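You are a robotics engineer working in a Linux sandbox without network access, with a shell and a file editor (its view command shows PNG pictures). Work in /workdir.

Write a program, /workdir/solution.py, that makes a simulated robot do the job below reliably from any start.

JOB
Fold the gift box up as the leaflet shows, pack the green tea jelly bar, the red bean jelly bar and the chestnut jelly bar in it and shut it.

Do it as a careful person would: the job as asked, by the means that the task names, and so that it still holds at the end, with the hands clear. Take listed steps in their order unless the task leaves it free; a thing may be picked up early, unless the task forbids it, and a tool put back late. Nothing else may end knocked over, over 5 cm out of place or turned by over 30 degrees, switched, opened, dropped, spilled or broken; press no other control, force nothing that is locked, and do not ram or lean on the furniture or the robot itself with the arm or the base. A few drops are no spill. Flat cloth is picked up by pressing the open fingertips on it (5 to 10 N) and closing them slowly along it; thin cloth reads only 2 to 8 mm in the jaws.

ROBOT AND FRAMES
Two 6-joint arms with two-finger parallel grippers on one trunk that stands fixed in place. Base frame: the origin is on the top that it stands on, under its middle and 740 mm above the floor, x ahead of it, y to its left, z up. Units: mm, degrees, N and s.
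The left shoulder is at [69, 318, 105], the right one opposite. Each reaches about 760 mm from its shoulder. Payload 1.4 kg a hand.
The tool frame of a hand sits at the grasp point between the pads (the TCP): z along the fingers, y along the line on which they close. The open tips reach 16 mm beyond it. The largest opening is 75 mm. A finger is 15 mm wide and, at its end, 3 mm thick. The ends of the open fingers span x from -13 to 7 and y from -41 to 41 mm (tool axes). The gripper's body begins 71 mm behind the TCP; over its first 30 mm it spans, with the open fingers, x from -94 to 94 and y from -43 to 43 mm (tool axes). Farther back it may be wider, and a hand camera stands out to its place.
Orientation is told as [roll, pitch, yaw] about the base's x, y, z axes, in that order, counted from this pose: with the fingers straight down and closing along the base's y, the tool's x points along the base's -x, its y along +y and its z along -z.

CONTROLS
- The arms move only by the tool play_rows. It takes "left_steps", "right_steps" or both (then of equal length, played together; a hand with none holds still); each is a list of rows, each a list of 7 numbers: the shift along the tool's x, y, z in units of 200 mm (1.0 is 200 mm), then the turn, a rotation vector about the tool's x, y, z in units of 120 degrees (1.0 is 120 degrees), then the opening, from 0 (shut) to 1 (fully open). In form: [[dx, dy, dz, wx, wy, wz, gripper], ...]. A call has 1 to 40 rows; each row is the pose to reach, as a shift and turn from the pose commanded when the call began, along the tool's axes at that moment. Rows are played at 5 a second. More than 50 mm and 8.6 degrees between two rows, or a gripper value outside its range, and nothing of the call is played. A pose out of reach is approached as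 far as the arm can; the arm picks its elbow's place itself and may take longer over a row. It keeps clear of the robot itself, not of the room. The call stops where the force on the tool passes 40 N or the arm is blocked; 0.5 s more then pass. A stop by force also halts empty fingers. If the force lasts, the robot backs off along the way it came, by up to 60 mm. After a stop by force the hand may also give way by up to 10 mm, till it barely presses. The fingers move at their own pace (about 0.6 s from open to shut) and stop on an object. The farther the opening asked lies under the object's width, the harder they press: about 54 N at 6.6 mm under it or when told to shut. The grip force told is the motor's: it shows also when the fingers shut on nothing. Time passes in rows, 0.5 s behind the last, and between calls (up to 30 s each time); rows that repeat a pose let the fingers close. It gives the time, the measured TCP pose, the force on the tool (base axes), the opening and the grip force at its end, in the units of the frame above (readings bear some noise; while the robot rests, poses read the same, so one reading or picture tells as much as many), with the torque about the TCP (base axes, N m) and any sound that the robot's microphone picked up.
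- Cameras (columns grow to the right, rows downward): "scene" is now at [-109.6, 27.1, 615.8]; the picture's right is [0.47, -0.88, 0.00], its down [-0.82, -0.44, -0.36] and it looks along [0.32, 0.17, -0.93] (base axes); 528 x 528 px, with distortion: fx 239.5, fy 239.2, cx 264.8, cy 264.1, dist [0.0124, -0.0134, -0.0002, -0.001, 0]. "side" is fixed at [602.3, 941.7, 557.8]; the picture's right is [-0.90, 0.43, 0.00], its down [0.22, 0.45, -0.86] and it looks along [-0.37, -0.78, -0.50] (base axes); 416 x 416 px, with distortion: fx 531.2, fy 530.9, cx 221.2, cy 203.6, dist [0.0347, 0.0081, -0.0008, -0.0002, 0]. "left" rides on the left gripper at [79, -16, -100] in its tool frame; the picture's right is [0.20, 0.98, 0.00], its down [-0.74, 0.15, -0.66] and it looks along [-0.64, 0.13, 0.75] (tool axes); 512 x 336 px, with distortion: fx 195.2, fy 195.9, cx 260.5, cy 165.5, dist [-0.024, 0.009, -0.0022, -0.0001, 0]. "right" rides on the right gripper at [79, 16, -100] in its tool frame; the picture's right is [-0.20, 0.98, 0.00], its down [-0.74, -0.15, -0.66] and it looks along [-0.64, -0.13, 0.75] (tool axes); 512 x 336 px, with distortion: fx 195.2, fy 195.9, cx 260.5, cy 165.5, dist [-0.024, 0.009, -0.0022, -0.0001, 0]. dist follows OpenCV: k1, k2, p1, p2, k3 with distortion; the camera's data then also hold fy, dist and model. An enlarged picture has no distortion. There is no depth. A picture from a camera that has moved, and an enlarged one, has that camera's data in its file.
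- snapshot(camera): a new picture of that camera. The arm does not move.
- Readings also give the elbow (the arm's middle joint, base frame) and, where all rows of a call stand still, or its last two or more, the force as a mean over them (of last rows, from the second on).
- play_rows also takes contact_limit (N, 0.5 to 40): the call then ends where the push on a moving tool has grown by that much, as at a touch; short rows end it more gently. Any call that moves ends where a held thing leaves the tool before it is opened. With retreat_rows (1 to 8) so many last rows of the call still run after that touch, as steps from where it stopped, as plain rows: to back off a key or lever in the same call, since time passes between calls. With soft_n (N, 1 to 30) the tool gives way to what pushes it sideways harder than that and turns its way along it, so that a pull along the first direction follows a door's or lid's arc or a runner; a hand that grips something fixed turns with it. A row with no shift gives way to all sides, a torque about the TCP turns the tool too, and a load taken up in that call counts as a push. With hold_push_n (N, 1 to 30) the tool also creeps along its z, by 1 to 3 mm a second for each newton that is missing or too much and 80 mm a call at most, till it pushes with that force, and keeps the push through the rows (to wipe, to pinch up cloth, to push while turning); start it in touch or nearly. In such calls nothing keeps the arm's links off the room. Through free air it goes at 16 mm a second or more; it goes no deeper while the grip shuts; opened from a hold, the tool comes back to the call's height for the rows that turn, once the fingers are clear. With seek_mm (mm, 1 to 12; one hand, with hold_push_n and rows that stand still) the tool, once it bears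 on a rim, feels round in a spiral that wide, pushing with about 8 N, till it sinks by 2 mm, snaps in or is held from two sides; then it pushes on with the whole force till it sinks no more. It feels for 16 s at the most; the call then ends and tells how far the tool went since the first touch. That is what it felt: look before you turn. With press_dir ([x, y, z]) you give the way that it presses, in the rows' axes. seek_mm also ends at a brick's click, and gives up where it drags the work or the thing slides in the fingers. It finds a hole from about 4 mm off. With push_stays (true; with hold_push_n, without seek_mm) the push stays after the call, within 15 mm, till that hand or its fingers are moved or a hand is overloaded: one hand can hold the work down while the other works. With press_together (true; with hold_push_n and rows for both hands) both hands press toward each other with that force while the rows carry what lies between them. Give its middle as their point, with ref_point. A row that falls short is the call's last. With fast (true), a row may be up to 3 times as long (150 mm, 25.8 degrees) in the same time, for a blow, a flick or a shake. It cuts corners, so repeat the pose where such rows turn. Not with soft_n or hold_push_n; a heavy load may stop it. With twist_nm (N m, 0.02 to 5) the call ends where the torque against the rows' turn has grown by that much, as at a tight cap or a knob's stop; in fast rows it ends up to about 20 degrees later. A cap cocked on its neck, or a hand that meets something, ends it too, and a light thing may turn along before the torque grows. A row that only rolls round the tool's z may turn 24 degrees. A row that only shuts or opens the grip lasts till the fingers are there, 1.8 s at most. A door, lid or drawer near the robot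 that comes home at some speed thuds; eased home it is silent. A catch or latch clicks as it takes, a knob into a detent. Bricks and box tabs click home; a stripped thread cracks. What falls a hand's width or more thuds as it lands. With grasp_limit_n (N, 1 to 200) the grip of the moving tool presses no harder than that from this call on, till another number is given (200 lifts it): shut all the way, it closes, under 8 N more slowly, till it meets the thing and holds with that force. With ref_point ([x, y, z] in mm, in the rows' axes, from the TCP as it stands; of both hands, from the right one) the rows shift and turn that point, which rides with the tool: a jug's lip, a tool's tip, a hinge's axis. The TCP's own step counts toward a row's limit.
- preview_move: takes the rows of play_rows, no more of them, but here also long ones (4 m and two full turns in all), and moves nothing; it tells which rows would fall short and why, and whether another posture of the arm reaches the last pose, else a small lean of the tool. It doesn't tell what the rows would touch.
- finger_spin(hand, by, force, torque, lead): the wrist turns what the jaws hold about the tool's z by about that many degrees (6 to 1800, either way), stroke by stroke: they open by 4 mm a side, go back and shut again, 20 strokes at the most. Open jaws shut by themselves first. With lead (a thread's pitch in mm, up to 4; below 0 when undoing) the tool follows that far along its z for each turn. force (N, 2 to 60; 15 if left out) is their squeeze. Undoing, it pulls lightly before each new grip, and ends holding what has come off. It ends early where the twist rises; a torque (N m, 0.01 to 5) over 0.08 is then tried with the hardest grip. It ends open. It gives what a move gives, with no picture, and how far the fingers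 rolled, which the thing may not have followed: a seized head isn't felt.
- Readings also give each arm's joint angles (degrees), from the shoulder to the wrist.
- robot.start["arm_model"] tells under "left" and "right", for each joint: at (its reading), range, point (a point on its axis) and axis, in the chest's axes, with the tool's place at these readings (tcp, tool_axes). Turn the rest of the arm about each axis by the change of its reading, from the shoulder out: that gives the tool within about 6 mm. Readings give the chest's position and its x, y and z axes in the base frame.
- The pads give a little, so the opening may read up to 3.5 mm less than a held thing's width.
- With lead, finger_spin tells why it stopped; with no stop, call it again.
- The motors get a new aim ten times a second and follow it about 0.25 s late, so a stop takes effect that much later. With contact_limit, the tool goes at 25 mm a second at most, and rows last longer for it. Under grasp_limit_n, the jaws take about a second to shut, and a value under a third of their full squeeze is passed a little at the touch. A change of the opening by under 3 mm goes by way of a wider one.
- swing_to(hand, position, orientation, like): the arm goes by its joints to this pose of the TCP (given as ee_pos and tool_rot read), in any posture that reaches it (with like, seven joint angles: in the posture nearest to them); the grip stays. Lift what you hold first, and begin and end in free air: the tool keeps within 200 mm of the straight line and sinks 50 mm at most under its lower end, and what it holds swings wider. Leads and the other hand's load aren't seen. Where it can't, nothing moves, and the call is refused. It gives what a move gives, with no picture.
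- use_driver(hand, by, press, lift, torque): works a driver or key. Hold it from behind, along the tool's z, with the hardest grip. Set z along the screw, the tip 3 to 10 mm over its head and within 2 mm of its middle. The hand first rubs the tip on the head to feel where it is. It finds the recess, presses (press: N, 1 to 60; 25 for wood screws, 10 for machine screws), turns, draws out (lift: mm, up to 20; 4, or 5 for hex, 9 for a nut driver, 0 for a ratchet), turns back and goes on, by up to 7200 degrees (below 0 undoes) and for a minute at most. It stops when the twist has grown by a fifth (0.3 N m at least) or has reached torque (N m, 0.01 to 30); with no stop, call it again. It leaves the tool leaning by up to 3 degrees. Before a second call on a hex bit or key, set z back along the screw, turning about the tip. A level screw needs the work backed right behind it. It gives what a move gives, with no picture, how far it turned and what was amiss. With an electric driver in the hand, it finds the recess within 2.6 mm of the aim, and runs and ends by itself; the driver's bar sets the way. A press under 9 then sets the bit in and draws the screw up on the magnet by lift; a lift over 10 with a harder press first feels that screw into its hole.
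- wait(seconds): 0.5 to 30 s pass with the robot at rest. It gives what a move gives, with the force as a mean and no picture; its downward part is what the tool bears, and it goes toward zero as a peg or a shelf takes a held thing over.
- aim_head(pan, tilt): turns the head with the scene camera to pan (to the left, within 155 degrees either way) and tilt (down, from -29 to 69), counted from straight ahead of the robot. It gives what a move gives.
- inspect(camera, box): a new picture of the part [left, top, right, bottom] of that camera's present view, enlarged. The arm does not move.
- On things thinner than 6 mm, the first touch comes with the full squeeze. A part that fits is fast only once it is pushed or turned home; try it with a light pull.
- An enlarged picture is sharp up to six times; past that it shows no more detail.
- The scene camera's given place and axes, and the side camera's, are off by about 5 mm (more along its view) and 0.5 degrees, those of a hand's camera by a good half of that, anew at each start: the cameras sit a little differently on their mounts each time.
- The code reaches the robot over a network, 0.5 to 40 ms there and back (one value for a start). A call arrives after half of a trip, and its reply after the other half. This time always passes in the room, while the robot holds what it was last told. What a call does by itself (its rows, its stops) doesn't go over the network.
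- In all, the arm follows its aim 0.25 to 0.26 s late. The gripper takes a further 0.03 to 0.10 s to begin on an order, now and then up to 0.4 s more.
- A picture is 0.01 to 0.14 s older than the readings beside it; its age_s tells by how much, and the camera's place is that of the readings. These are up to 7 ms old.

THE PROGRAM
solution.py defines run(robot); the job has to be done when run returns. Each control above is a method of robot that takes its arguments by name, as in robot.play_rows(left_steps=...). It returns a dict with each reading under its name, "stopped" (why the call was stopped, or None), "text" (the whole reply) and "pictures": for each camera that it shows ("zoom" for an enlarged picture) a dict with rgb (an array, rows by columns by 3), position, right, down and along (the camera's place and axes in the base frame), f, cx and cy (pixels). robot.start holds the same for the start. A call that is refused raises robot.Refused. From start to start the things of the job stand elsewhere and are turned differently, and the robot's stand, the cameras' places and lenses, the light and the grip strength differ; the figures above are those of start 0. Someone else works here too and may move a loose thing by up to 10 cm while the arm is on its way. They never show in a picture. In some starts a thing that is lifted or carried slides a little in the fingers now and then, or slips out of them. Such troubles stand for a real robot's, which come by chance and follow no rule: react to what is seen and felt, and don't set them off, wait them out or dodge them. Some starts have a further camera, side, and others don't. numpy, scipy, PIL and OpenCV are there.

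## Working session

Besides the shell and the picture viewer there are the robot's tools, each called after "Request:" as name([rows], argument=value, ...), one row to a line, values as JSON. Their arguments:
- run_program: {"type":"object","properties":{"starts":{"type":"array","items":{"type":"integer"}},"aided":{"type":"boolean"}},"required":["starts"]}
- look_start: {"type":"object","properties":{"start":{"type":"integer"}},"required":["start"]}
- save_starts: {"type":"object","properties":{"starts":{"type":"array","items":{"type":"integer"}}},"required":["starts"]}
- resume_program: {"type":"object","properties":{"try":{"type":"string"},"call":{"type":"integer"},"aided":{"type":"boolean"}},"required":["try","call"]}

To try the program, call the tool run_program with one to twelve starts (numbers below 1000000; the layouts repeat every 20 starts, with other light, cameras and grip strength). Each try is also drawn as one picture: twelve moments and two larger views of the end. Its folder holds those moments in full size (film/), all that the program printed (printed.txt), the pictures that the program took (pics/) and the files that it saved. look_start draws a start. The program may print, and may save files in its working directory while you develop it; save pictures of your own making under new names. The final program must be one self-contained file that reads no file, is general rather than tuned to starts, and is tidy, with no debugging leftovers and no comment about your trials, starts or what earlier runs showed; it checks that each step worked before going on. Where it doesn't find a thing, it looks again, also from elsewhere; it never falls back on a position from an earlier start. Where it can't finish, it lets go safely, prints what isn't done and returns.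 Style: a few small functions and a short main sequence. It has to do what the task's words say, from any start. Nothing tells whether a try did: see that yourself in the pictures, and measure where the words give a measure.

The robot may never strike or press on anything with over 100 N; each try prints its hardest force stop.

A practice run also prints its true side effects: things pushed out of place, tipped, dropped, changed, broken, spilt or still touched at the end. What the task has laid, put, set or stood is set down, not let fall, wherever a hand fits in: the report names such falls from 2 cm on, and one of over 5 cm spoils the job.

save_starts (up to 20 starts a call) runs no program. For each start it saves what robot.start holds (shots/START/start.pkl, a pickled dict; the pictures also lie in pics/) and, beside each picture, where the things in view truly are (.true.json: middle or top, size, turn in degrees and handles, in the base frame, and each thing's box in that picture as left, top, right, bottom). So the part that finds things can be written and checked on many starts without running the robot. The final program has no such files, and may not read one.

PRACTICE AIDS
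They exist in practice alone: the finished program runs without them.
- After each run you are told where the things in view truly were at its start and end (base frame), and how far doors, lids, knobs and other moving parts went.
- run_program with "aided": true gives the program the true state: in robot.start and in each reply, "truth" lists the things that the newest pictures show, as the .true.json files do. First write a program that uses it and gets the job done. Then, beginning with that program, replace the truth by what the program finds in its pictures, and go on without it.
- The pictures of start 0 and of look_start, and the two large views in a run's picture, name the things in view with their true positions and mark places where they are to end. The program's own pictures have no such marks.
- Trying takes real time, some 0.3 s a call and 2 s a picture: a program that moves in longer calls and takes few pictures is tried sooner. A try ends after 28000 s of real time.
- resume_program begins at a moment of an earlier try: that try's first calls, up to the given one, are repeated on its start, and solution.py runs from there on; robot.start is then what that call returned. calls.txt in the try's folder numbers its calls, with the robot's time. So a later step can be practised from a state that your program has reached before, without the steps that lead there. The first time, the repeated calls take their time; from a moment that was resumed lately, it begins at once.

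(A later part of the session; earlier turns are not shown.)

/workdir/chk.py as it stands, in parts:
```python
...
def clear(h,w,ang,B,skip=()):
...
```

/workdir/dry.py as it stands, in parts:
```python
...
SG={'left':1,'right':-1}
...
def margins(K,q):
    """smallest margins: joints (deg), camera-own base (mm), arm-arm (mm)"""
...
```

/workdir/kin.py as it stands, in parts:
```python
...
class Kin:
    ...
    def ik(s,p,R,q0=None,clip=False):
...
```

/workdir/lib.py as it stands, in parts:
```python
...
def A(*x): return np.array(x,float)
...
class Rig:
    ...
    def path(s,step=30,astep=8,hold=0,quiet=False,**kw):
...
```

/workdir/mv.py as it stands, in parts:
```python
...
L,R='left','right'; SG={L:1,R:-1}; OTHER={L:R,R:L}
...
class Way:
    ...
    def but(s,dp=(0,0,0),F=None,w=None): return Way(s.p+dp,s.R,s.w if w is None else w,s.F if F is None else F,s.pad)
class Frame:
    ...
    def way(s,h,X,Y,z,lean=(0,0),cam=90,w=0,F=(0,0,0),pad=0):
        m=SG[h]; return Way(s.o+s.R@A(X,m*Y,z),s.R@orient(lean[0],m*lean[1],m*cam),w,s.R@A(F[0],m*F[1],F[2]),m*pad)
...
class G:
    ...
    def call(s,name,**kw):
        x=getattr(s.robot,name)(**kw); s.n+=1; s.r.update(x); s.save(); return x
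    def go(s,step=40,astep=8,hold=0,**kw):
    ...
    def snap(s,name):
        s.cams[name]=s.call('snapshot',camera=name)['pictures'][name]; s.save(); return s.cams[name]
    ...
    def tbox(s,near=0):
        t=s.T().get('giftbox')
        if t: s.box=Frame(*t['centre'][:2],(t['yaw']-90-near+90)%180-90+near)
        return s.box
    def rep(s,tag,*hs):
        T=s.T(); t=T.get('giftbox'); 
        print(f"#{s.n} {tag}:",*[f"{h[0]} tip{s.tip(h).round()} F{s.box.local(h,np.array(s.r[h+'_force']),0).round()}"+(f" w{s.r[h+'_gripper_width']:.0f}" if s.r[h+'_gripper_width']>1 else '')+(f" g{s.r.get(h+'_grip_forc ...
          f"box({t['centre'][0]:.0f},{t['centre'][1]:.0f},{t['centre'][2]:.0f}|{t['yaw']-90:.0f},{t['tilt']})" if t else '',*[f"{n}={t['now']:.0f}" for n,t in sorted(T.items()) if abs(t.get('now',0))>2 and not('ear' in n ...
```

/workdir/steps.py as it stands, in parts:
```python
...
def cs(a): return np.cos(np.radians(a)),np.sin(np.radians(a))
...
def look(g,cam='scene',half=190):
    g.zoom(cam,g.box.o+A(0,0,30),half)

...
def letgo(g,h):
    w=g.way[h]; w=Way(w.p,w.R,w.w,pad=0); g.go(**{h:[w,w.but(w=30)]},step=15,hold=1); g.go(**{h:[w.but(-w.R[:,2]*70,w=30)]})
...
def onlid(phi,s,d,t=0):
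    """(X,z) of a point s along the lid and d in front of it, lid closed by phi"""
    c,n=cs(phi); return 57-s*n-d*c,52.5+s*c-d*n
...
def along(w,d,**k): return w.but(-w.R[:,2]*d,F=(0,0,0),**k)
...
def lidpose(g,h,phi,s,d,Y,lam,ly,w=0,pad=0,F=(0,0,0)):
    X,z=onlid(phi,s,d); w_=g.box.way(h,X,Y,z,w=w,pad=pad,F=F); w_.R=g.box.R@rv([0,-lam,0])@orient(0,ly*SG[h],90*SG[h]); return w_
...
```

Request:
resume_program(try="054_start0", call=192, aided=true)

```text
start 0: the program ran to its end; ended at 459 s after 39 calls; force stops 0; side effects: none; picture: runs/055_start0/film.png
truly, at the start (base frame, mm): gift box middle [205.0, 98.0, 1.0], turned 85.0 degrees; green tea jelly bar middle [217.0, 413.0, 13.0], turned 3.0 degrees; gift box inside top [201.0, 98.0, 2.0], turned 85.0 degrees; red bean jelly bar middle [217.0, 485.0, 13.0], turned -4.0 degrees; chestnut jelly bar middle [217.0, 557.0, 13.0], turned 2.0 degrees; sweets tray middle [217.0, 485.0, 6.0], turned 0.0 degrees; gift box left front ear middle [275.0, -26.0, 1.0], turned to -0.0 degrees (shut 90.0, open 0.0); gift box left inner wall middle [190.0, -80.0, 1.0], turned to 0.0 degrees (shut 90.0, open 0.0); gift box left wall top middle [192.0, -52.0, 1.0], turned to 0.0 degrees (shut 90.0, open 0.0); gift box left outer wall middle [195.0, -24.0, 1.0], turned to -0.0 degrees (shut 90.0, open 0.0); gift box right inner wall middle [221.0, 275.0, 1.0], turned to 0.0 degrees (shut 90.0, open 0.0); gift box right wall top middle [218.0, 248.0, 1.0], turned to 0.0 degrees (shut 90.0, open 0.0); gift box left back ear middle [115.0, -13.0, 1.0], turned to 0.0 degrees (shut 90.0, open 0.0); gift box front wall middle [287.0, 91.0, 1.0], turned to 0.0 degrees (shut 90.0, open 0.0); gift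 box right outer wall middle [216.0, 219.0, 1.0], turned to 0.0 degrees (shut 90.0, open 0.0); gift box right back ear middle [135.0, 222.0, 1.0], turned to 0.0 degrees (shut 90.0, open 0.0)
truly, at the end (base frame, mm): gift box middle [219.0, -52.0, 1.0], turned -63.0 degrees; green tea jelly bar middle [217.0, 413.0, 13.0], turned 3.0 degrees; gift box inside top [223.0, -50.0, 2.0], turned -63.0 degrees; red bean jelly bar middle [217.0, 485.0, 13.0], turned -4.0 degrees; chestnut jelly bar middle [217.0, 557.0, 13.0], turned 2.0 degrees; gift box lid middle [242.0, -41.0, 98.0], turned to 36.3 degrees (shut 90.0, open 0.0); gift box tuck flap middle [200.0, -62.0, 125.0], turned to 103.7 degrees (shut 90.0, open 0.0); gift box left lid wing middle [188.0, 29.0, 89.0], turned to 93.3 degrees (shut 90.0, open 0.0); gift box back wall middle [270.0, -27.0, 27.0], turned to 88.6 degrees (shut 90.0, open 0.0); gift box left wall top middle [177.0, 32.0, 53.0], turned to 89.3 degrees (shut 90.0, open 0.0); gift box right lid wing middle [266.0, -126.0, 89.0], turned to 92.9 degrees (shut 90.0, open 0.0); gift box left back ear middle [206.0, 46.0, 26.0], turned to 89.5 degrees (shut 90.0, open 0.0); gift box right wall top middle [261.0, -136.0, 53.0], turned to 88.7 degrees (shut 90.0, open 0.0); gift box left inner wall middle [178.0, 29.0, 28.0], turned to 89.9 degrees (shut 90.0, open 0.0); gift box left outer wall middle [176.0, 34.0, 27.0], turned to 89.5 degrees (shut 90.0, open 0.0); gift box right front ear middle [233.0, -150.0, 26.0], turned to 89.5 degrees (shut 90.0, open 0.0)
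truly, parts that move: gift box left front ear turns from 90 (shut) to 0 (open) degrees: -0 at the start, -0 to -0 on the way, -0 at the end; gift box left inner wall turns from 90 (shut) to 0 (open) degrees: 0 at the start, 0 to 90 on the way, 89.9 at the end; gift box left wall top turns from 90 (shut) to 0 (open) degrees: 0 at the start, 0 to 89.3 on the way, 89.3 at the end; gift box left outer wall turns from 90 (shut) to 0 (open) degrees: -0 at the start, -0 to 89.5 on the way, 89.5 at the end; gift box right inner wall turns from 90 (shut) to 0 (open) degrees: 0 at the start, 0 to 90.6 on the way, 90.5 at the end; gift box right wall top turns from 90 (shut) to 0 (open) degrees: 0 at the start, 0 to 88.7 on the way, 88.7 at the end; gift box left back ear turns from 90 (shut) to 0 (open) degrees: 0 at the start, 0 to 89.5 on the way, 89.5 at the end; gift box front wall turns from 90 (shut) to 0 (open) degrees: 0 at the start, 0 to 91.4 on the way, 89.7 at the end
ter=90 Lwalltop=89 Rinner=90 Router=90 Rwalltop=89 front=91 lid=2
#198 rest: r tip[ 26. 159. 112.] F[-1. -2. -0.] w44 box(280,-38,2|-180,1) Linner=90 Llidwing=93 Louter=90 Lwalltop=89 Rinner=90 Rlidwing=93 Router=90 Rwalltop=89 front=91
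#205 grab: r tip[-58.  60.  21.] F[-1.  0. 12.] w1 g52 box(280,-38,2|-180,1) Linner=90 Llidwing=93 Louter=90 Lwalltop=89 Rinner=90 back=89 front=91 lid=5 tuckflap=104
#207 fork: l tip[ 21.  24. 153.] F[-1. -0.  1.] w50 box(280,-38,2|-180,1) Linner=90 Llidwing=93 Louter=90 Lwalltop=89 Rlidwing=93 back=89 front=90 lid=5 tuckflap=117
#208 pinch: l tip[ 45.  16. 142.] F[0. 1. 2.] w4 g20 box(280,-38,1|-180,0) Linner=90 Llidwing=93 Louter=90 Lwalltop=89 Rlidwing=93 Rwalltop=89 front=90 lid=7 tuckflap=172
#212 lower: l tip[-9. 21. 96.] F[ 0. -0.  3.] w4 g20 box(299,-34,2|-179,1) Llidwing=93 Lwalltop=89 Rinner=90 Rlidwing=93 Router=90 Rwalltop=89 back=88 front=90 lid=62 tuckflap=172
#215 dwell: l tip[-9. 21. 96.] F[ 0. -0.  1.] w4 g20 box(299,-34,2|-179,1) Llidwing=93 Lwalltop=89 Rinner=90 Rlidwing=93 Router=90 Rwalltop=89 back=89 front=90 lid=62 tuckflap=172
#216 back: l tip[ 10.  17. 124.] F[-0.  1. -1.] w4 g20 box(290,-37,1|-179,0) Llidwing=93 Lwalltop=89 Rinner=90 Rlidwing=93 Router=90 Rwalltop=89 back=89 front=90 lid=38 tuckflap=172
#217 rest: l tip[-48.  75. 166.] F[ 0. -1.  0.] w60 box(302,-37,1|-184,0) Linner=90 Llidwing=93 Louter=90 Lwalltop=89 Rinner=90 Rlidwing=93 Rwalltop=89 lid=36 tuckflap=104
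#221 shut40: l tip[ -3.  21. 120.] F[ 2. -0.  1.] g40 box(286,-35,1|-176,0) Llidwing=93 Lwalltop=89 Rinner=90 Rlidwing=93 Router=90 Rwalltop=89 back=89 front=90 lid=38 tuckflap=104
#223 shut60: l tip[-20.  21.  98.] F[ 2. -2.  1.] g40 box(260,-38,1|-165,0) Llidwing=93 Lwalltop=89 Rinner=90 Rlidwing=93 Router=90 Rwalltop=89 back=89 front=90 lid=39 tuckflap=104
#225 shut76: l tip[-30.  21.  79.] F[ 3. -1.  2.] g40 box(238,-45,1|-159,0) Llidwing=93 Lwalltop=89 Rinner=90 Rlidwing=93 Router=90 Rwalltop=89 back=89 front=90 lid=40 tuckflap=104
#227 shut: l tip[-31.  20.  62.] F[0. 0. 2.] g41 box(226,-50,1|-156,0) Llidwing=93 Rinner=90 Rlidwing=93 Router=90 Rwalltop=89 back=89 front=90 lid=38 tuckflap=104
#228 press: l tip[-32.  26.  49.] F[ 0. -0.  2.] g40 box(220,-53,1|-154,0) Llidwing=93 Rinner=90 Rlidwing=93 Router=90 Rwalltop=89 back=89 front=90 lid=36 tuckflap=104
#230 rest: l tip[-37.  35. 123.] F[ 0. -0. -1.] g40 box(219,-52,1|-153,0) Llidwing=93 Lwalltop=89 Rinner=90 Rlidwing=93 Router=90 Rwalltop=89 back=89 lid=36 tuckflap=104
```

```bash
cd /workdir && cat >> steps.py <<'E'
def shutway(g,h,phi,N=1.8,s=88):
    I=lambda *v: np.interp(phi,[0,30,60,90],v); X,z=onlid(phi,s,-3); c,n=cs(phi); T=.3*N*(phi<70)
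    return g.box.way(h,X,0,z,(I(16,14,10,5),I(55,40,32,28)),180,0,(-N*c+T*n,0,-N*n-T*c))
def shut(g,h):
    B=g.box; o=OTHER[h]; P=lambda X,z,F=0: B.way(o,X,5,z,(-32,30),90,0,(F,0,0))
    w=shutway(g,h,20,0); g.go(**{h:[w.but(B.R@A(-10,SG[h]*110,20)),w.but(B.R@A(0,SG[h]*20,10)),w]})
    g.go(**{o:[P(-85,80).but(B.R@A(0,SG[o]*70,0)),P(-80,28),P(-63,25,1)]})
    for As in ((30,40),(50,60),(68,76)):
        g.go(**{h:[shutway(g,h,a) for a in As]},step=15); g.rep(f'shut{As[-1]}',h,o)
    g.go(**{h:[shutway(g,h,a) for a in (84,90)]},step=12,hold=2); g.rep('shut',h)
    g.go(**{h:[shutway(g,h,91,9)]},step=12,hold=3); g.rep('press',h); look(g,'side',170)
    g.go(**{h:[along(g.way[h],70)]},step=20); g.call('wait',seconds=3); g.rep('rest',h); look(g,'side',170)
E
cat > solution.py <<'E'
import sys; sys.path.insert(0,'/workdir')
from steps import *
def run(robot):
    g=G(robot,at=('055',217)); g.snap('scene'); B=g.tbox(); shut(g,L)
E
python3 dry.py 302 -37 176
```

```text
sim s 20 calls 9WARN ['shut:307', 'run:4'] 5 rows {'arms50': (-2, 5)}
WARN ['shut:308', 'run:4'] 5 rows {'arms50': (-12, 5)}
WARN ['shut:309', 'run:4'] 5 rows {'arms50': (2, 1)}
```

```bash
cd /workdir && python3 - <<'E'
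s=open('steps.py').read()
s=s.replace("(I(16,14,10,5),I(55,40,32,28)),180,0","(I(16,14,10,5),I(55,42,36,34)),165,0")
open('steps.py','w').write(s)
E
python3 dry.py 302 -37 176
```

```text
sim s 19 calls 8
```

Request:
resume_program(try="055_start0", call=217, aided=true)

```text
start 0: the program ran to its end; ended at 461 s after 13 calls; force stops 0; side effects: gift front is still touched; gift lid is still touched; picture: runs/056_start0/film.png
truly, at the start (base frame, mm): gift box middle [205.0, 98.0, 1.0], turned 85.0 degrees; green tea jelly bar middle [217.0, 413.0, 13.0], turned 3.0 degrees; gift box inside top [201.0, 98.0, 2.0], turned 85.0 degrees; red bean jelly bar middle [217.0, 485.0, 13.0], turned -4.0 degrees; chestnut jelly bar middle [217.0, 557.0, 13.0], turned 2.0 degrees; sweets tray middle [217.0, 485.0, 6.0], turned 0.0 degrees; gift box left front ear middle [275.0, -26.0, 1.0], turned to -0.0 degrees (shut 90.0, open 0.0); gift box left inner wall middle [190.0, -80.0, 1.0], turned to 0.0 degrees (shut 90.0, open 0.0); gift box left wall top middle [192.0, -52.0, 1.0], turned to 0.0 degrees (shut 90.0, open 0.0); gift box left outer wall middle [195.0, -24.0, 1.0], turned to -0.0 degrees (shut 90.0, open 0.0); gift box right inner wall middle [221.0, 275.0, 1.0], turned to 0.0 degrees (shut 90.0, open 0.0); gift box right wall top middle [218.0, 248.0, 1.0], turned to 0.0 degrees (shut 90.0, open 0.0); gift box left back ear middle [115.0, -13.0, 1.0], turned to 0.0 degrees (shut 90.0, open 0.0); gift box front wall middle [287.0, 91.0, 1.0], turned to 0.0 degrees (shut 90.0, open 0.0); gift box right outer wall middle [216.0, 219.0, 1.0], turned to 0.0 degrees (shut 90.0, open 0.0); gift box right back ear middle [135.0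, 222.0, 1.0], turned to 0.0 degrees (shut 90.0, open 0.0)
truly, at the end (base frame, mm): gift box middle [302.0, -13.0, 1.0], turned -92.0 degrees; green tea jelly bar middle [217.0, 413.0, 13.0], turned 3.0 degrees; red bean jelly bar middle [217.0, 485.0, 13.0], turned -4.0 degrees; chestnut jelly bar middle [217.0, 557.0, 13.0], turned 2.0 degrees; gift box front wall middle [246.0, -11.0, 27.0], turned to 89.7 degrees (shut 90.0, open 0.0); gift box tuck flap middle [261.0, -11.0, 94.0], turned to 103.4 degrees (shut 90.0, open 0.0); gift box lid middle [314.0, -13.0, 84.0], turned to 56.2 degrees (shut 90.0, open 0.0); gift box right front ear middle [267.0, -105.0, 26.0], turned to 89.5 degrees (shut 90.0, open 0.0); gift box right inner wall middle [299.0, -104.0, 28.0], turned to 90.5 degrees (shut 90.0, open 0.0); gift box left lid wing middle [305.0, 73.0, 70.0], turned to 93.3 degrees (shut 90.0, open 0.0); gift box right lid wing middle [298.0, -99.0, 70.0], turned to 92.9 degrees (shut 90.0, open 0.0); gift box right wall top middle [299.0, -107.0, 53.0], turned to 88.7 degrees (shut 90.0, open 0.0); gift box right outer wall middle [299.0, -109.0, 27.0], turned to 89.5 degrees (shut 90.0, open 0.0); gift box left wall top middle [306.0, 81.0, 53.0], turned to 89.3 degrees (shut 90.0, open 0.0); gift box right back ear middle [331.0, -108.0, 26.0], turned to 89.5 degrees (shut 90.0, open 0.0); gift box left inner wall middle [306.0, 78.0, 28.0], turned to 89.9 degrees (shut 90.0, open 0.0)
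truly, parts that move: gift box left front ear turns from 90 (shut) to 0 (open) degrees: -0 at the start, -0 to -0 on the way, -0 at the end; gift box left inner wall turns from 90 (shut) to 0 (open) degrees: 0 at the start, 0 to 90 on the way, 89.9 at the end; gift box left wall top turns from 90 (shut) to 0 (open) degrees: 0 at the start, 0 to 89.3 on the way, 89.3 at the end; gift box left outer wall turns from 90 (shut) to 0 (open) degrees: -0 at the start, -0 to 89.5 on the way, 89.5 at the end; gift box right inner wall turns from 90 (shut) to 0 (open) degrees: 0 at the start, 0 to 90.6 on the way, 90.5 at the end; gift box right wall top turns from 90 (shut) to 0 (open) degrees: 0 at the start, 0 to 88.7 on the way, 88.7 at the end; gift box left back ear turns from 90 (shut) to 0 (open) degrees: 0 at the start, 0 to 89.5 on the way, 89.5 at the end; gift box front wall turns from 90 (shut) to 0 (open) degrees: 0 at the start, 0 to 91.4 on the way, 89.7 at the end
#221 shut40: l tip[ -2.   5. 122.] F[-2.  1. -0.] g38 r tip[-61.   6.  28.] F[-1.  0. -0.] g42 box(301,-37,1|-184,0) Linner=90 Llidwing=93 Louter=90 Lwalltop=89 Rinner=90 Rlidwing=93 Rwalltop=89 back=89 front=90 lid=45 tuckflap=104
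#222 shut60: l tip[-19.   4. 100.] F[ 2. -0.  1.] g38 r tip[-61.   6.  28.] F[-0. -0. -0.] g41 box(302,-37,1|-184,0) Linner=90 Llidwing=93 Louter=90 Lwalltop=89 Rinner=90 Rlidwing=93 Rwalltop=89 back=89 front=90 lid=61 tuckflap=104
#223 shut76: l tip[-29.   4.  78.] F[ 2. -1.  2.] g37 r tip[-61.   6.  28.] F[-1.  1. -0.] g42 box(302,-37,1|-184,0) Linner=90 Llidwing=93 Louter=90 Lwalltop=89 Rinner=90 Rlidwing=93 Router=90 Rwalltop=89 front=90 lid=76 tuckflap=104
#224 shut: l tip[-33.   5.  56.] F[1. 1. 1.] g37 box(302,-37,1|-184,0) Linner=90 Llidwing=93 Lwalltop=89 Rinner=90 Rlidwing=93 Router=90 Rwalltop=89 back=89 front=90 lid=89 tuckflap=103
#225 press: l tip[-32.  13.  45.] F[ 0. -0.  5.] g37 box(302,-30,1|-184,0) Linner=90 Llidwing=93 Lwalltop=89 Rinner=90 Rlidwing=93 Router=90 Rwalltop=89 back=89 front=90 lid=94 tuckflap=104
#229 rest: l tip[-26.  40. 115.] F[ 1. -0.  0.] g37 box(302,-13,1|-182,0) Linner=90 Llidwing=93 Louter=90 Lwalltop=89 Rinner=90 Rlidwing=93 Rwalltop=89 front=90 lid=56 tuckflap=103
```

```bash
cd /workdir
cat > t9.py <<'E'
from steps import *
import chk,grip,boxm
from dry import margins
K=chk.K
class g: pass
base=dict(front=90,back=88,**{k+s:90 for k in('fear','bear','outer','top','inner') for s in 'LR'},wingL=95,wingR=95)
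for box in ((265,-38,0),):
  g.box=Frame(*box)
  hw=g.box.way(R,-57,60,22,(0,25),90,0); qr=K[R].ik(hw.p-hw.R@hw.t,hw.R,A(30,20,110,50,60,0))[0]
  for ly,Y in ((20,45),(30,35),(40,25),(40,10),(50,10),(50,-10)):
    q=A(-30,20,110,50,60,0); out=[]
    for phi,th in ((0,0),(-15,50),(-30,90),(-42,118),(-48,128),(-54,137)):
        c,n=cs(th); w=lidpose(g,L,phi,108.5+30*c,30*n,Y,phi+th,ly); q,e=K[L].ik(w.p-w.R@w.t,w.R,q)
        d,nm=chk.clear(L,w,dict(base,lid=phi+2,tuck=th),g.box,('tuck',)); m=margins(K,{L:q,R:qr}); k=min(m,key=m.get)
        out.append(f"{d:.0f}{nm} {k}:{m[k]:.0f}")
    print(box,ly,Y,*out,sep=' | ')
E
python3 t9.py
```

```text
(265, -38, 0) | 20 | 45 | 38lid lJ4:5 | 38lid arms04:21 | 24wingR arms04:6 | 18wingR arms00:14 | 13wingR arms00:13 | 11wingR arms00:14
(265, -38, 0) | 30 | 35 | 36lid lJ4:30 | 36lid arms04:29 | 27wingR arms04:15 | 18wingR arms00:22 | 12wingR arms00:21 | 9wingR arms00:23
(265, -38, 0) | 40 | 25 | 33lid rcam:52 | 34lid arms04:36 | 28wingR arms04:24 | 15wingR arms00:31 | 9wingR lelbow:29 | 5wingR lelbow:27
(265, -38, 0) | 40 | 10 | 33lid rcam:52 | 34lid arms04:23 | 33lid arms04:9 | 26wingR arms00:18 | 21wingR arms00:18 | 17wingR arms00:20
(265, -38, 0) | 50 | 10 | 31lid rcam:52 | 31lid arms04:38 | 28wingR arms04:28 | 13wingR lelbow:31 | 6wingR lelbow:28 | 1wingR lelbow:27
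(265, -38, 0) | 50 | -10 | 31lid arms04:51 | 31lid arms04:20 | 31lid arms04:9 | 24lid arms00:19 | 20lid arms00:19 | 14wingR arms00:22
```

```bash
cd /workdir && cat >> steps.py <<'E'
def tuckway(g,h,phi,th,w=0,Y=15,r=28):
    c,n=cs(th); return lidpose(g,h,phi,109.5+r*c,r*n,Y,phi+th,38,w)
def tuck(g,h):
    w=tuckway(g,h,-2,4,56); g.go(**{h:[along(w,70).but(g.box.R@A(0,SG[h]*70,-25)),along(w,40),w]}); g.go(**{h:[w.but(w=0)]},hold=2); g.rep('grip',h)
    g.go(**{h:[tuckway(g,h,*a) for a in ((-8,30),(-18,60),(-30,90),(-42,118),(-52,137))]},step=15,hold=10); g.rep('bent',h)
    g.go(**{h:[tuckway(g,h,*a) for a in ((-40,112),(-30,90),(-21,73))]},step=20); g.rep('back',h)
    w=g.way[h].but(w=34); g.go(**{h:[w]},hold=1); g.go(**{h:[along(w,50)]}); g.rep('rest',h)
def nest(g,h,phi,th,up=0,gap=0,N=3.5,r=30,ly=45):
    """near finger on the tuck, far finger on the lid"""
    c,n=cs(th); lam=np.interp(phi,[-25,15,75],[-8,-10,36]); s,d=110.5+r*c+1.5*n,r*n-1.5*c; lc,ln=cs(lam-phi); tc,tn=cs(phi+th); pc,pn=cs(phi); M=1.3*(phi>10)
    return lidpose(g,h,phi,s+(5+up)*lc,d+(5+up)*ln,5,lam,ly,(d+1.5)/lc+gap,-1,(-N*tc-M*pc,0,-N*tn-M*pn))
def shut(g,h,phi):
    B=g.box; o=OTHER[h]; w=nest(g,h,phi,73,22,25,0)
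    g.go(**{h:[w.but(B.R@A(-30,SG[h]*30,15)),w]})
    g.go(**{h:[nest(g,h,phi,73,0,22,.5),nest(g,h,phi+10,84,0,18,2),nest(g,h,phi+20,98,0,12),nest(g,h,5,110,0,6)]},step=12); g.rep('hook',h); look(g,'side',170)
    letgo(g,o); P=lambda X,Y,z,F=0: B.way(o,X,Y,z,(4,58),180,0,(-F,0,0))
    g.go(**{h:[nest(g,h,15,114)],o:[B.way(o,0,190,90,(0,35),150),P(80,140,50),P(76,30,26),P(60,25,24,2)]}); g.rep('stop',h,o)
    for As in ((28,40),(50,58),(66,75)):
        g.go(**{h:[nest(g,h,a,116) for a in As]},step=12); g.rep(f'shut{As[-1]}',h,o); look(g,'side',170)
    far=lambda phi,w,lam,N: lidpose(g,h,phi,82,-5,5,lam,40,w,1,(0,0,-N))
    w=g.way[h]; g.way[h]=Way(w.p+w.R@A(0,SG[h]*w.w,0),w.R,w.w,w.F,SG[h])
    g.go(**{h:[far(78,55,30,1.5),far(85,64,22,2),far(91,66,18,4)]},step=10,hold=2); g.rep('home',h); look(g,'side',170); g.call('wait',seconds=6)
    g.go(**{h:[along(g.way[h],60)],o:[P(76,30,26),P(80,140,50)]},step=20); g.call('wait',seconds=5); g.rep('rest',h); look(g,'side',170)
E
cat > solution.py <<'E'
import sys; sys.path.insert(0,'/workdir')
from steps import *
def run(robot):
    g=G(robot,at=('049',188)); g.snap('scene'); B=g.tbox(); tuck(g,L); shut(g,L,-23)
E
python3 dry.py 273 -39 180
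```

```text
sim s 44 calls 16
```

Request:
resume_program(try="049_start0", call=188, aided=true)

```text
start 0: the program crashed; ended at 395 s after 24 calls; force stops 0; side effects: gift flap is still touched; picture: runs/057_start0/film.png
truly, at the start (base frame, mm): gift box middle [205.0, 98.0, 1.0], turned 85.0 degrees; green tea jelly bar middle [217.0, 413.0, 13.0], turned 3.0 degrees; gift box inside top [201.0, 98.0, 2.0], turned 85.0 degrees; red bean jelly bar middle [217.0, 485.0, 13.0], turned -4.0 degrees; chestnut jelly bar middle [217.0, 557.0, 13.0], turned 2.0 degrees; sweets tray middle [217.0, 485.0, 6.0], turned 0.0 degrees; gift box left front ear middle [275.0, -26.0, 1.0], turned to -0.0 degrees (shut 90.0, open 0.0); gift box left inner wall middle [190.0, -80.0, 1.0], turned to 0.0 degrees (shut 90.0, open 0.0); gift box left wall top middle [192.0, -52.0, 1.0], turned to 0.0 degrees (shut 90.0, open 0.0); gift box left outer wall middle [195.0, -24.0, 1.0], turned to -0.0 degrees (shut 90.0, open 0.0); gift box right inner wall middle [221.0, 275.0, 1.0], turned to 0.0 degrees (shut 90.0, open 0.0); gift box right wall top middle [218.0, 248.0, 1.0], turned to 0.0 degrees (shut 90.0, open 0.0); gift box left back ear middle [115.0, -13.0, 1.0], turned to 0.0 degrees (shut 90.0, open 0.0); gift box front wall middle [287.0, 91.0, 1.0], turned to 0.0 degrees (shut 90.0, open 0.0); gift box right outer wall middle [216.0, 219.0, 1.0], turned to 0.0 degrees (shut 90.0, open 0.0); gift box right back ear middle [135.0, 222.0, 1.0], turned to 0.0 degrees (shut 90.0, open 0.0)
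truly, at the end (base frame, mm): gift box middle [210.0, -15.0, 1.0], turned -96.0 degrees; green tea jelly bar middle [217.0, 413.0, 13.0], turned 3.0 degrees; red bean jelly bar middle [217.0, 485.0, 13.0], turned -4.0 degrees; chestnut jelly bar middle [217.0, 557.0, 13.0], turned 2.0 degrees; gift box lid middle [246.0, -19.0, 103.0], turned to 29.7 degrees (shut 90.0, open 0.0); gift box tuck flap middle [201.0, -14.0, 146.0], turned to 81.1 degrees (shut 90.0, open 0.0); gift box left lid wing middle [237.0, 68.0, 96.0], turned to 94.2 degrees (shut 90.0, open 0.0); gift box back wall middle [267.0, -21.0, 27.0], turned to 85.4 degrees (shut 90.0, open 0.0); gift box left wall top middle [219.0, 78.0, 53.0], turned to 89.3 degrees (shut 90.0, open 0.0); gift box front wall middle [154.0, -9.0, 27.0], turned to 89.4 degrees (shut 90.0, open 0.0); gift box right lid wing middle [219.0, -103.0, 96.0], turned to 94.5 degrees (shut 90.0, open 0.0); gift box left inner wall middle [219.0, 75.0, 28.0], turned to 89.9 degrees (shut 90.0, open 0.0); gift box left outer wall middle [220.0, 80.0, 27.0], turned to 89.5 degrees (shut 90.0, open 0.0); gift box left back ear middle [253.0, 74.0, 27.0], turned to 89.4 degrees (shut 90.0, open 0.0); gift box right back ear middle [233.0, -112.0, 27.0], turned to 89.4 degrees (shut 90.0, open 0.0); gift box right wall top middle [200.0, -109.0, 53.0], turned to 88.6 degrees (shut 90.0, open 0.0)
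truly, parts that move: gift box left front ear turns from 90 (shut) to 0 (open) degrees: -0 at the start, -0 to 89.5 on the way, 89.5 at the end; gift box left inner wall turns from 90 (shut) to 0 (open) degrees: 0 at the start, 0 to 89.9 on the way, 89.9 at the end; gift box left wall top turns from 90 (shut) to 0 (open) degrees: 0 at the start, 0 to 89.3 on the way, 89.3 at the end; gift box left outer wall turns from 90 (shut) to 0 (open) degrees: -0 at the start, -0 to 89.5 on the way, 89.5 at the end; gift box right inner wall turns from 90 (shut) to 0 (open) degrees: 0 at the start, 0 to 97.8 on the way, 90.6 at the end; gift box right wall top turns from 90 (shut) to 0 (open) degrees: 0 at the start, 0 to 88.7 on the way, 88.6 at the end; gift box left back ear turns from 90 (shut) to 0 (open) degrees: 0 at the start, 0 to 89.5 on the way, 89.4 at the end; gift box front wall turns from 90 (shut) to 0 (open) degrees: 0 at the start, 0 to 91.5 on the way, 89.4 at the end
0.] w34 box(274,-41,1|-181,0) Linner=90 Llidwing=95 Louter=89 Lwalltop=89 Rlidwing=94 back=84 front=89 lid=-18 tuckflap=75
#197 hook: l tip[ 40.   8. 166.] F[2. 1. 4.] w37 box(274,-40,1|-181,0) Linner=90 Llidwing=95 Louter=89 Lwalltop=89 Rlidwing=94 back=84 front=89 tuckflap=96
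#202 stop: l tip[ 14.   7. 153.] F[-1.  0.  0.] w33 r tip[52. 24. 23.] F[ 3.  1. -1.] g42 box(261,-33,1|-188,0) Linner=90 Llidwing=95 Louter=89 Lwalltop=89 Rlidwing=94 back=84 lid=10 tuckflap=109
#203 shut40: l tip[-15.   8. 123.] F[ 1. -1.  3.] w34 r tip[52. 24. 23.] F[ 1.  0. -0.] g42 box(260,-34,1|-188,0) Linner=90 Llidwing=95 Louter=89 Lwalltop=89 Rlidwing=94 Rwalltop=89 back=84 lid=28 tuckflap=128
#205 shut58: l tip[-25.   8. 100.] F[0. 2. 0.] w35 g2 r tip[52. 24. 23.] F[ 0. -1.  0.] g42 box(259,-34,1|-188,0) Linner=91 Llidwing=95 Louter=89 Lwalltop=89 Rlidwing=94 Rwalltop=89 back=84 front=89 lid=41 tuckflap=136
#207 shut75: l tip[-29.   5.  80.] F[0. 1. 3.] w38 g3 r tip[52. 24. 23.] F[ 1. -0. -1.] g42 box(259,-37,1|-184,0) Linner=91 Llidwing=94 Louter=89 Lwalltop=89 Rlidwing=94 Rwalltop=89 back=84 front=89 lid=48 tuckflap=132
#209 home: l tip[-5. -1. 90.] F[-1.  3.  8.] w67 g6 box(248,-44,1|-183,0) Llidwing=94 Rinner=90 Rlidwing=94 Router=89 Rwalltop=89 back=85 front=89 lid=51 tuckflap=83
!! [] stopped in row 5 (left hand): the held thing left the tool; the commanded pose is now the measured one
#212 STOP: l tip[-54.  26.  92.] F[-0.  1.  0.] w66 r tip[66. 25. 25.] F[ 1.  0. -0.] g41 box(210,-15,1|-186,0) Llidwing=94 Rinner=90 Rlidwing=94 Router=90 Rwalltop=89 back=85 front=89 lid=30 tuckflap=81
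Traceback (most recent call last):
  File "solution.py", line 4, in run
    g=G(robot,at=('049',188)); g.snap('scene'); B=g.tbox(); tuck(g,L); shut(g,L,-23)
                                                                       ~~~~^^^^^^^^^
  File "/workdir/steps.py", line 332, in shut
    g.go(**{h:[along(g.way[h],60)],o:[P(76,30,26),P(80,140,50)]},step=20); g.call('wait',seconds=5); g.rep('rest',h); look(g,'side',170)
    ~~~~^^^^^^^^^^^^^^^^^^^^^^^^^^^^^^^^^^^^^^^^^^^^^^^^^^^^^^^^^^^^^^^^^
  File "/workdir/mv.py", line 74, in go
    if s.strict: s.rep('STOP',L,R); raise SystemError('stop')
                                    ^^^^^^^^^^^^^^^^^^^^^^^^^
SystemError: stop
```

```bash
cd /workdir && head -5 runs/057_start0/printed.txt | cut -c1-200; python3 viz.py last 5 380 "-5:"
```

```text
#191 grip: l tip[ 58.  17. 198.] F[0. 0. 1.] w1 g54 box(272,-39,1|-180,0) Linner=90 Llidwing=95 Louter=90 Lwalltop=89 Rlidwing=94 back=87 front=90 lid=2 tuckflap=3
#192 bent: l tip[112.  19. 123.] F[-3.  2. -0.] w1 g54 box(275,-41,1|-182,0) Linner=90 Llidwing=95 Louter=89 Lwalltop=89 Rlidwing=94 back=84 front=89 lid=-47 tuckflap=137
#193 back: l tip[ 74.  17. 175.] F[-1.  1.  0.] g54 box(274,-41,1|-181,0) Linner=90 Llidwing=95 Louter=89 Lwalltop=89 Rlidwing=94 back=84 front=89 lid=-16 tuckflap=75
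#195 rest: l tip[ 43.  46. 205.] F[ 0. -1.  0.] w34 box(274,-41,1|-181,0) Linner=90 Llidwing=95 Louter=89 Lwalltop=89 Rlidwing=94 back=84 front=89 lid=-18 tuckflap=75
#197 hook: l tip[ 40.   8. 166.] F[2. 1. 4.] w37 box(274,-40,1|-181,0) Linner=90 Llidwing=95 Louter=89 Lwalltop=89 Rlidwing=94 back=84 front=89 tuckflap=96
runs/057_start0 5
```

View /workdir/tmp/a.png

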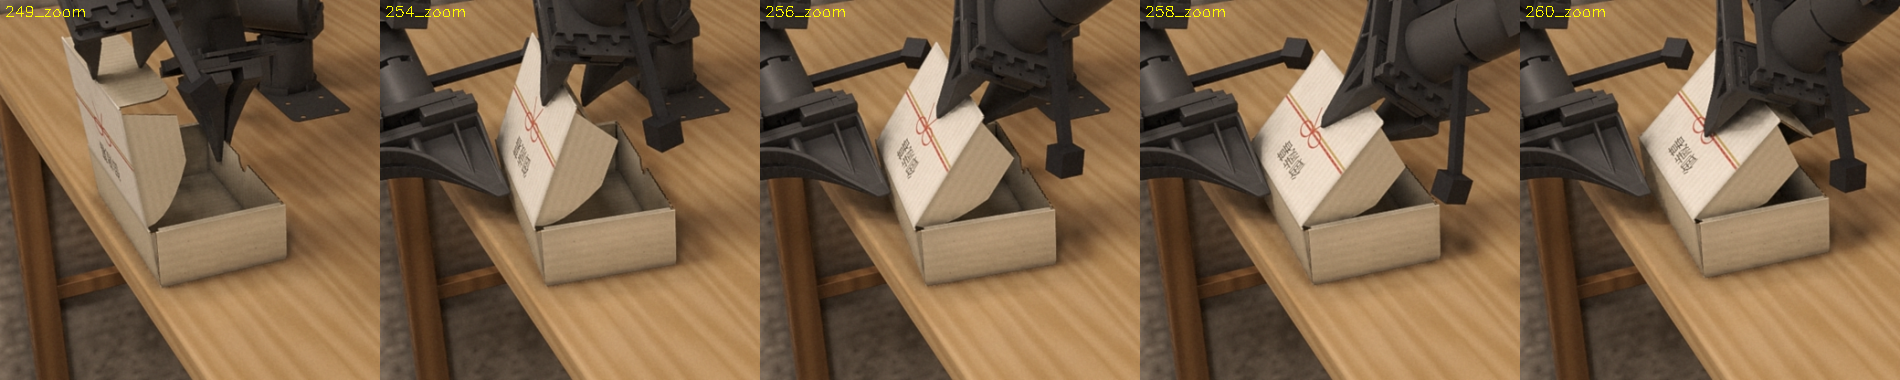

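```bash
cd /workdir && cat >> steps.py <<'E'
def shift(g,h,d):
    w=g.way[h]; u=w.but(F=(0,0,0)); g.go(**{h:[u,u.but(d),w.but(d)]},step=15,hold=1)
def shut(g,h,phi):
    B=g.box; o=OTHER[h]; w=nest(g,h,phi,73,22,25,0)
    g.go(**{h:[w.but(B.R@A(-30,SG[h]*30,15)),w]})
    g.go(**{h:[nest(g,h,phi,73,0,22,.5),nest(g,h,phi+10,84,0,18,2),nest(g,h,phi+20,98,0,12),nest(g,h,5,110,0,6)]},step=12); g.rep('hook',h)
    letgo(g,o); P=lambda X,Y,z,F=0: B.way(o,X,Y,z,(6,48),180,0,(0,0,-F))
    g.go(**{h:[nest(g,h,12,112)],o:[B.way(o,0,190,90,(0,35),150),P(85,140,50),P(82,15,16),P(68,10,12)]}); g.go(**{o:[P(67,10,4),P(67,10,2,10)]},step=10,hold=1); g.rep('stop',h,o)
    for As in ((28,40),(50,58),(66,75)):
        g.go(**{h:[nest(g,h,a,114) for a in As]},step=12); g.rep(f'shut{As[-1]}',h,o); look(g,'side',170)
    far=lambda phi,w,lam,N: lidpose(g,h,phi,76,-5,5,lam,40,w,1,(0,0,-N))
    w=g.way[h]; g.way[h]=Way(w.p+w.R@A(0,SG[h]*w.w,0),w.R,w.w,w.F,SG[h])
    g.go(**{h:[far(76,42,15,1.5),far(79,62,6,2)]},step=10); g.rep('open',h)
    g.go(**{h:[far(85,70,4,2),far(91,70,4,4)]},step=10,hold=2); g.rep('home',h); look(g,'side',170); g.call('wait',seconds=6)
    g.go(**{h:[along(g.way[h],60)],o:[P(67,10,6),P(82,15,16),P(85,140,50)]},step=20); g.call('wait',seconds=15); g.rep('rest',h); look(g,'side',170)
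E
cat > solution.py <<'E'
import sys; sys.path.insert(0,'/workdir')
from steps import *
def run(robot):
    g=G(robot,at=('049',188)); shift(g,R,A(-22,-5,0)); g.snap('scene'); B=g.tbox(); tuck(g,L); shut(g,L,-23)
E
python3 dry.py 250 -44 180
```

```text
sim s 59 calls 19
```

Request:
resume_program(try="049_start0", call=188, aided=true)

```text
start 0: the program crashed; ended at 399 s after 26 calls; force stops 0; side effects: gift flap is still touched; picture: runs/058_start0/film.png
truly, at the start (base frame, mm): gift box middle [205.0, 98.0, 1.0], turned 85.0 degrees; green tea jelly bar middle [217.0, 413.0, 13.0], turned 3.0 degrees; gift box inside top [201.0, 98.0, 2.0], turned 85.0 degrees; red bean jelly bar middle [217.0, 485.0, 13.0], turned -4.0 degrees; chestnut jelly bar middle [217.0, 557.0, 13.0], turned 2.0 degrees; sweets tray middle [217.0, 485.0, 6.0], turned 0.0 degrees; gift box left front ear middle [275.0, -26.0, 1.0], turned to -0.0 degrees (shut 90.0, open 0.0); gift box left inner wall middle [190.0, -80.0, 1.0], turned to 0.0 degrees (shut 90.0, open 0.0); gift box left wall top middle [192.0, -52.0, 1.0], turned to 0.0 degrees (shut 90.0, open 0.0); gift box left outer wall middle [195.0, -24.0, 1.0], turned to -0.0 degrees (shut 90.0, open 0.0); gift box right inner wall middle [221.0, 275.0, 1.0], turned to 0.0 degrees (shut 90.0, open 0.0); gift box right wall top middle [218.0, 248.0, 1.0], turned to 0.0 degrees (shut 90.0, open 0.0); gift box left back ear middle [115.0, -13.0, 1.0], turned to 0.0 degrees (shut 90.0, open 0.0); gift box front wall middle [287.0, 91.0, 1.0], turned to 0.0 degrees (shut 90.0, open 0.0); gift box right outer wall middle [216.0, 219.0, 1.0], turned to 0.0 degrees (shut 90.0, open 0.0); gift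 box right back ear middle [135.0, 222.0, 1.0], turned to 0.0 degrees (shut 90.0, open 0.0)
truly, at the end (base frame, mm): gift box middle [211.0, -32.0, 1.0], turned -91.0 degrees; green tea jelly bar middle [217.0, 413.0, 13.0], turned 3.0 degrees; gift box inside top [215.0, -32.0, 2.0], turned -91.0 degrees; red bean jelly bar middle [217.0, 485.0, 13.0], turned -4.0 degrees; chestnut jelly bar middle [217.0, 557.0, 13.0], turned 2.0 degrees; gift box lid middle [251.0, -33.0, 104.0], turned to 25.4 degrees (shut 90.0, open 0.0); gift box tuck flap middle [209.0, -32.0, 152.0], turned to 78.3 degrees (shut 90.0, open 0.0); gift box back wall middle [269.0, -34.0, 27.0], turned to 85.4 degrees (shut 90.0, open 0.0); gift box left lid wing middle [235.0, 53.0, 99.0], turned to 94.2 degrees (shut 90.0, open 0.0); gift box right lid wing middle [231.0, -118.0, 99.0], turned to 95.7 degrees (shut 90.0, open 0.0); gift box left wall top middle [213.0, 62.0, 53.0], turned to 89.3 degrees (shut 90.0, open 0.0); gift box right back ear middle [242.0, -127.0, 27.0], turned to 89.4 degrees (shut 90.0, open 0.0); gift box front wall middle [154.0, -31.0, 27.0], turned to 87.7 degrees (shut 90.0, open 0.0); gift box left inner wall middle [213.0, 59.0, 28.0], turned to 89.9 degrees (shut 90.0, open 0.0); gift box right wall top middle [209.0, -126.0, 53.0], turned to 88.6 degrees (shut 90.0, open 0.0); gift box left back ear middle [247.0, 61.0, 27.0], turned to 89.4 degrees (shut 90.0, open 0.0)
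truly, parts that move: gift box left front ear turns from 90 (shut) to 0 (open) degrees: -0 at the start, -0 to -0 on the way, -0 at the end; gift box left inner wall turns from 90 (shut) to 0 (open) degrees: 0 at the start, 0 to 89.9 on the way, 89.9 at the end; gift box left wall top turns from 90 (shut) to 0 (open) degrees: 0 at the start, 0 to 89.3 on the way, 89.3 at the end; gift box left outer wall turns from 90 (shut) to 0 (open) degrees: -0 at the start, -0 to 89.4 on the way, 89.4 at the end; gift box right inner wall turns from 90 (shut) to 0 (open) degrees: 0 at the start, 0 to 90.6 on the way, 90.6 at the end; gift box right wall top turns from 90 (shut) to 0 (open) degrees: 0 at the start, 0 to 88.7 on the way, 88.6 at the end; gift box left back ear turns from 90 (shut) to 0 (open) degrees: 0 at the start, 0 to 89.5 on the way, 89.4 at the end; gift box front wall turns from 90 (shut) to 0 (open) degrees: 0 at the start, 0 to 89.5 on the way, 87.7 at the end
5 tuckflap=109
#202 stop: l tip[ 15.  11. 147.] F[ 0. -1.  2.] w32 g1 r tip[67. 15. -9.] F[0. 1. 8.] g42 box(257,-43,1|-180,0) Linner=90 Llidwing=100 Louter=89 Lwalltop=89 Rlidwing=94 back=84 lid=16 tuckflap=112
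#203 shut40: l tip[-16.  10. 122.] F[1. 1. 2.] w34 g2 r tip[67. 15. -9.] F[0. 2. 8.] g42 box(257,-43,1|-179,0) Linner=90 Llidwing=119 Louter=89 Lwalltop=89 Rlidwing=94 Rwalltop=89 back=84 lid=36 tuckflap=116
#206 shut58: l tip[-26.   7. 103.] F[ 1. -0.  2.] w36 r tip[67. 15. -9.] F[-1.  1.  8.] g41 box(260,-43,1|-180,0) Linner=90 Llidwing=133 Louter=89 Lwalltop=89 Rlidwing=94 Rwalltop=89 back=84 front=88 lid=48 tuckflap=119
#208 shut75: l tip[-30.   1.  88.] F[-3.  3.  7.] w41 g19 r tip[67. 15. -9.] F[1. 2. 6.] g41 box(260,-45,1|-178,0) Linner=91 Llidwing=137 Louter=89 Lwalltop=89 Rlidwing=94 Rwalltop=89 back=85 front=88 lid=50 tuckflap=122
#210 open: l tip[  8.  -3. 107.] F[1. 0. 9.] w63 g6 box(245,-50,1|-173,0) Linner=91 Llidwing=135 Louter=89 Rinner=90 Rlidwing=94 Rwalltop=89 back=85 front=88 lid=39 tuckflap=77
#211 home: l tip[ 7. -4. 94.] F[ 0.  2. 10.] w74 g29 box(238,-52,1|-169,0) Linner=91 Llidwing=143 Rinner=90 Rlidwing=94 Router=89 Rwalltop=89 back=85 front=88 lid=41 tuckflap=79
!! [] stopped in row 4 (left hand): the held thing left the tool; the commanded pose is now the measured one
#214 STOP: l tip[-32.   5. 101.] F[ 0. -1.  2.] w70 r tip[65. 14. -7.] F[-3.  1.  0.] g42 box(211,-32,1|-181,0) Llidwing=96 Lwalltop=89 Rinner=90 Rlidwing=94 Rwalltop=89 back=85 front=88 lid=25 tuckflap=78
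Traceback (most recent call last):
  File "solution.py", line 4, in run
    g=G(robot,at=('049',188)); shift(g,R,A(-22,-5,0)); g.snap('scene'); B=g.tbox(); tuck(g,L); shut(g,L,-23)
                                                                                               ~~~~^^^^^^^^^
  File "/workdir/steps.py", line 347, in shut
    g.go(**{h:[along(g.way[h],60)],o:[P(67,10,6),P(82,15,16),P(85,140,50)]},step=20); g.call('wait',seconds=15); g.rep('rest',h); look(g,'side',170)
    ~~~~^^^^^^^^^^^^^^^^^^^^^^^^^^^^^^^^^^^^^^^^^^^^^^^^^^^^^^^^^^^^^^^^^^^^^^^^^^^^
  File "/workdir/mv.py", line 74, in go
    if s.strict: s.rep('STOP',L,R); raise SystemError('stop')
                                    ^^^^^^^^^^^^^^^^^^^^^^^^^
SystemError: stop
```

```bash
cd /workdir && python3 - <<'E'
s=open('steps.py').read()
s=s.replace("B.way(o,X,Y,z,(6,48),180,0,(0,0,-F))","B.way(o,X,Y+15,z,(6,54),170,0,(0,0,-F))")
open('steps.py','w').write(s)
E
cat > t9.py <<'E'
from steps import *
import chk
base=dict(front=90,back=88,**{k+s:90 for k in('fear','bear','outer','top','inner') for s in 'LR'},wingL=95,wingR=95,tuck=114)
B=Frame(255,-43,0)
for cam in (180,170,150):
  print(cam,[chk.clear(R,B.way(R,67,25,2,(6,54),cam),dict(base,lid=p),B,('back','base')) for p in (12,40,60,90)])
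E
python3 t9.py; cat > solution.py <<'E'
import sys; sys.path.insert(0,'/workdir')
from steps import *
def run(robot):
    g=G(robot,at=('058',196)); g.snap('scene'); B=g.tbox(); shut(g,L,-23)
E
grep "^#19" runs/058_start0/printed.txt | cut -c1-200; python3 dry.py 255 -44 180
```

```text
180 [(np.float64(2.6892417043114456), 'table'), (np.float64(2.6892417043114456), 'table'), (np.float64(2.6892417043114456), 'table'), (np.float64(2.6892417043114456), 'table')]
170 [(np.float64(1.7851586631896819), 'lid'), (np.float64(1.7851586631896494), 'lid'), (np.float64(1.7851586631896588), 'lid'), (np.float64(1.7851586631896654), 'lid')]
150 [(np.float64(-0.843049280795596), 'lid'), (np.float64(-0.9148896300968624), 'lid'), (np.float64(-0.5337296480278861), 'lid'), (np.float64(-0.8935853219189722), 'lid')]
#192 grip: l tip[ 59.  17. 197.] F[ 0. -0.  0.] g54 box(257,-41,3|-179,2) Linner=90 Llidwing=95 Louter=90 Lwalltop=89 Rlidwing=94 back=87 front=89 tuckflap=4
#193 bent: l tip[112.  18. 127.] F[-2.  1.  1.] g54 box(260,-43,1|-181,0) Linner=90 Llidwing=95 Louter=89 Lwalltop=89 Rlidwing=94 back=84 front=88 lid=-43 tuckflap=134
#194 back: l tip[ 74.  16. 175.] F[ 1. -0.  1.] g54 box(259,-42,1|-181,0) Linner=90 Llidwing=95 Louter=89 Lwalltop=89 Rlidwing=94 back=84 front=88 lid=-14 tuckflap=73
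#196 rest: l tip[ 42.  47. 203.] F[ 1.  1. -1.] w34 box(259,-42,1|-181,0) Linner=90 Llidwing=95 Louter=89 Lwalltop=89 Rlidwing=94 back=84 front=88 lid=-16 tuckflap=73
#198 hook: l tip[ 30.  10. 154.] F[ 2. -1.  2.] w37 box(259,-42,1|-181,0) Linner=90 Llidwing=95 Louter=89 Lwalltop=89 Rlidwing=94 back=84 front=88 lid=5 tuckflap=109
sim s 45 calls 12
```

```bash
cd /workdir && sed -i 's/(6,54),170,0/(6,56),182,0/' steps.py && python3 dry.py 259 -42 180
```

```text
sim s 45 calls 12
```

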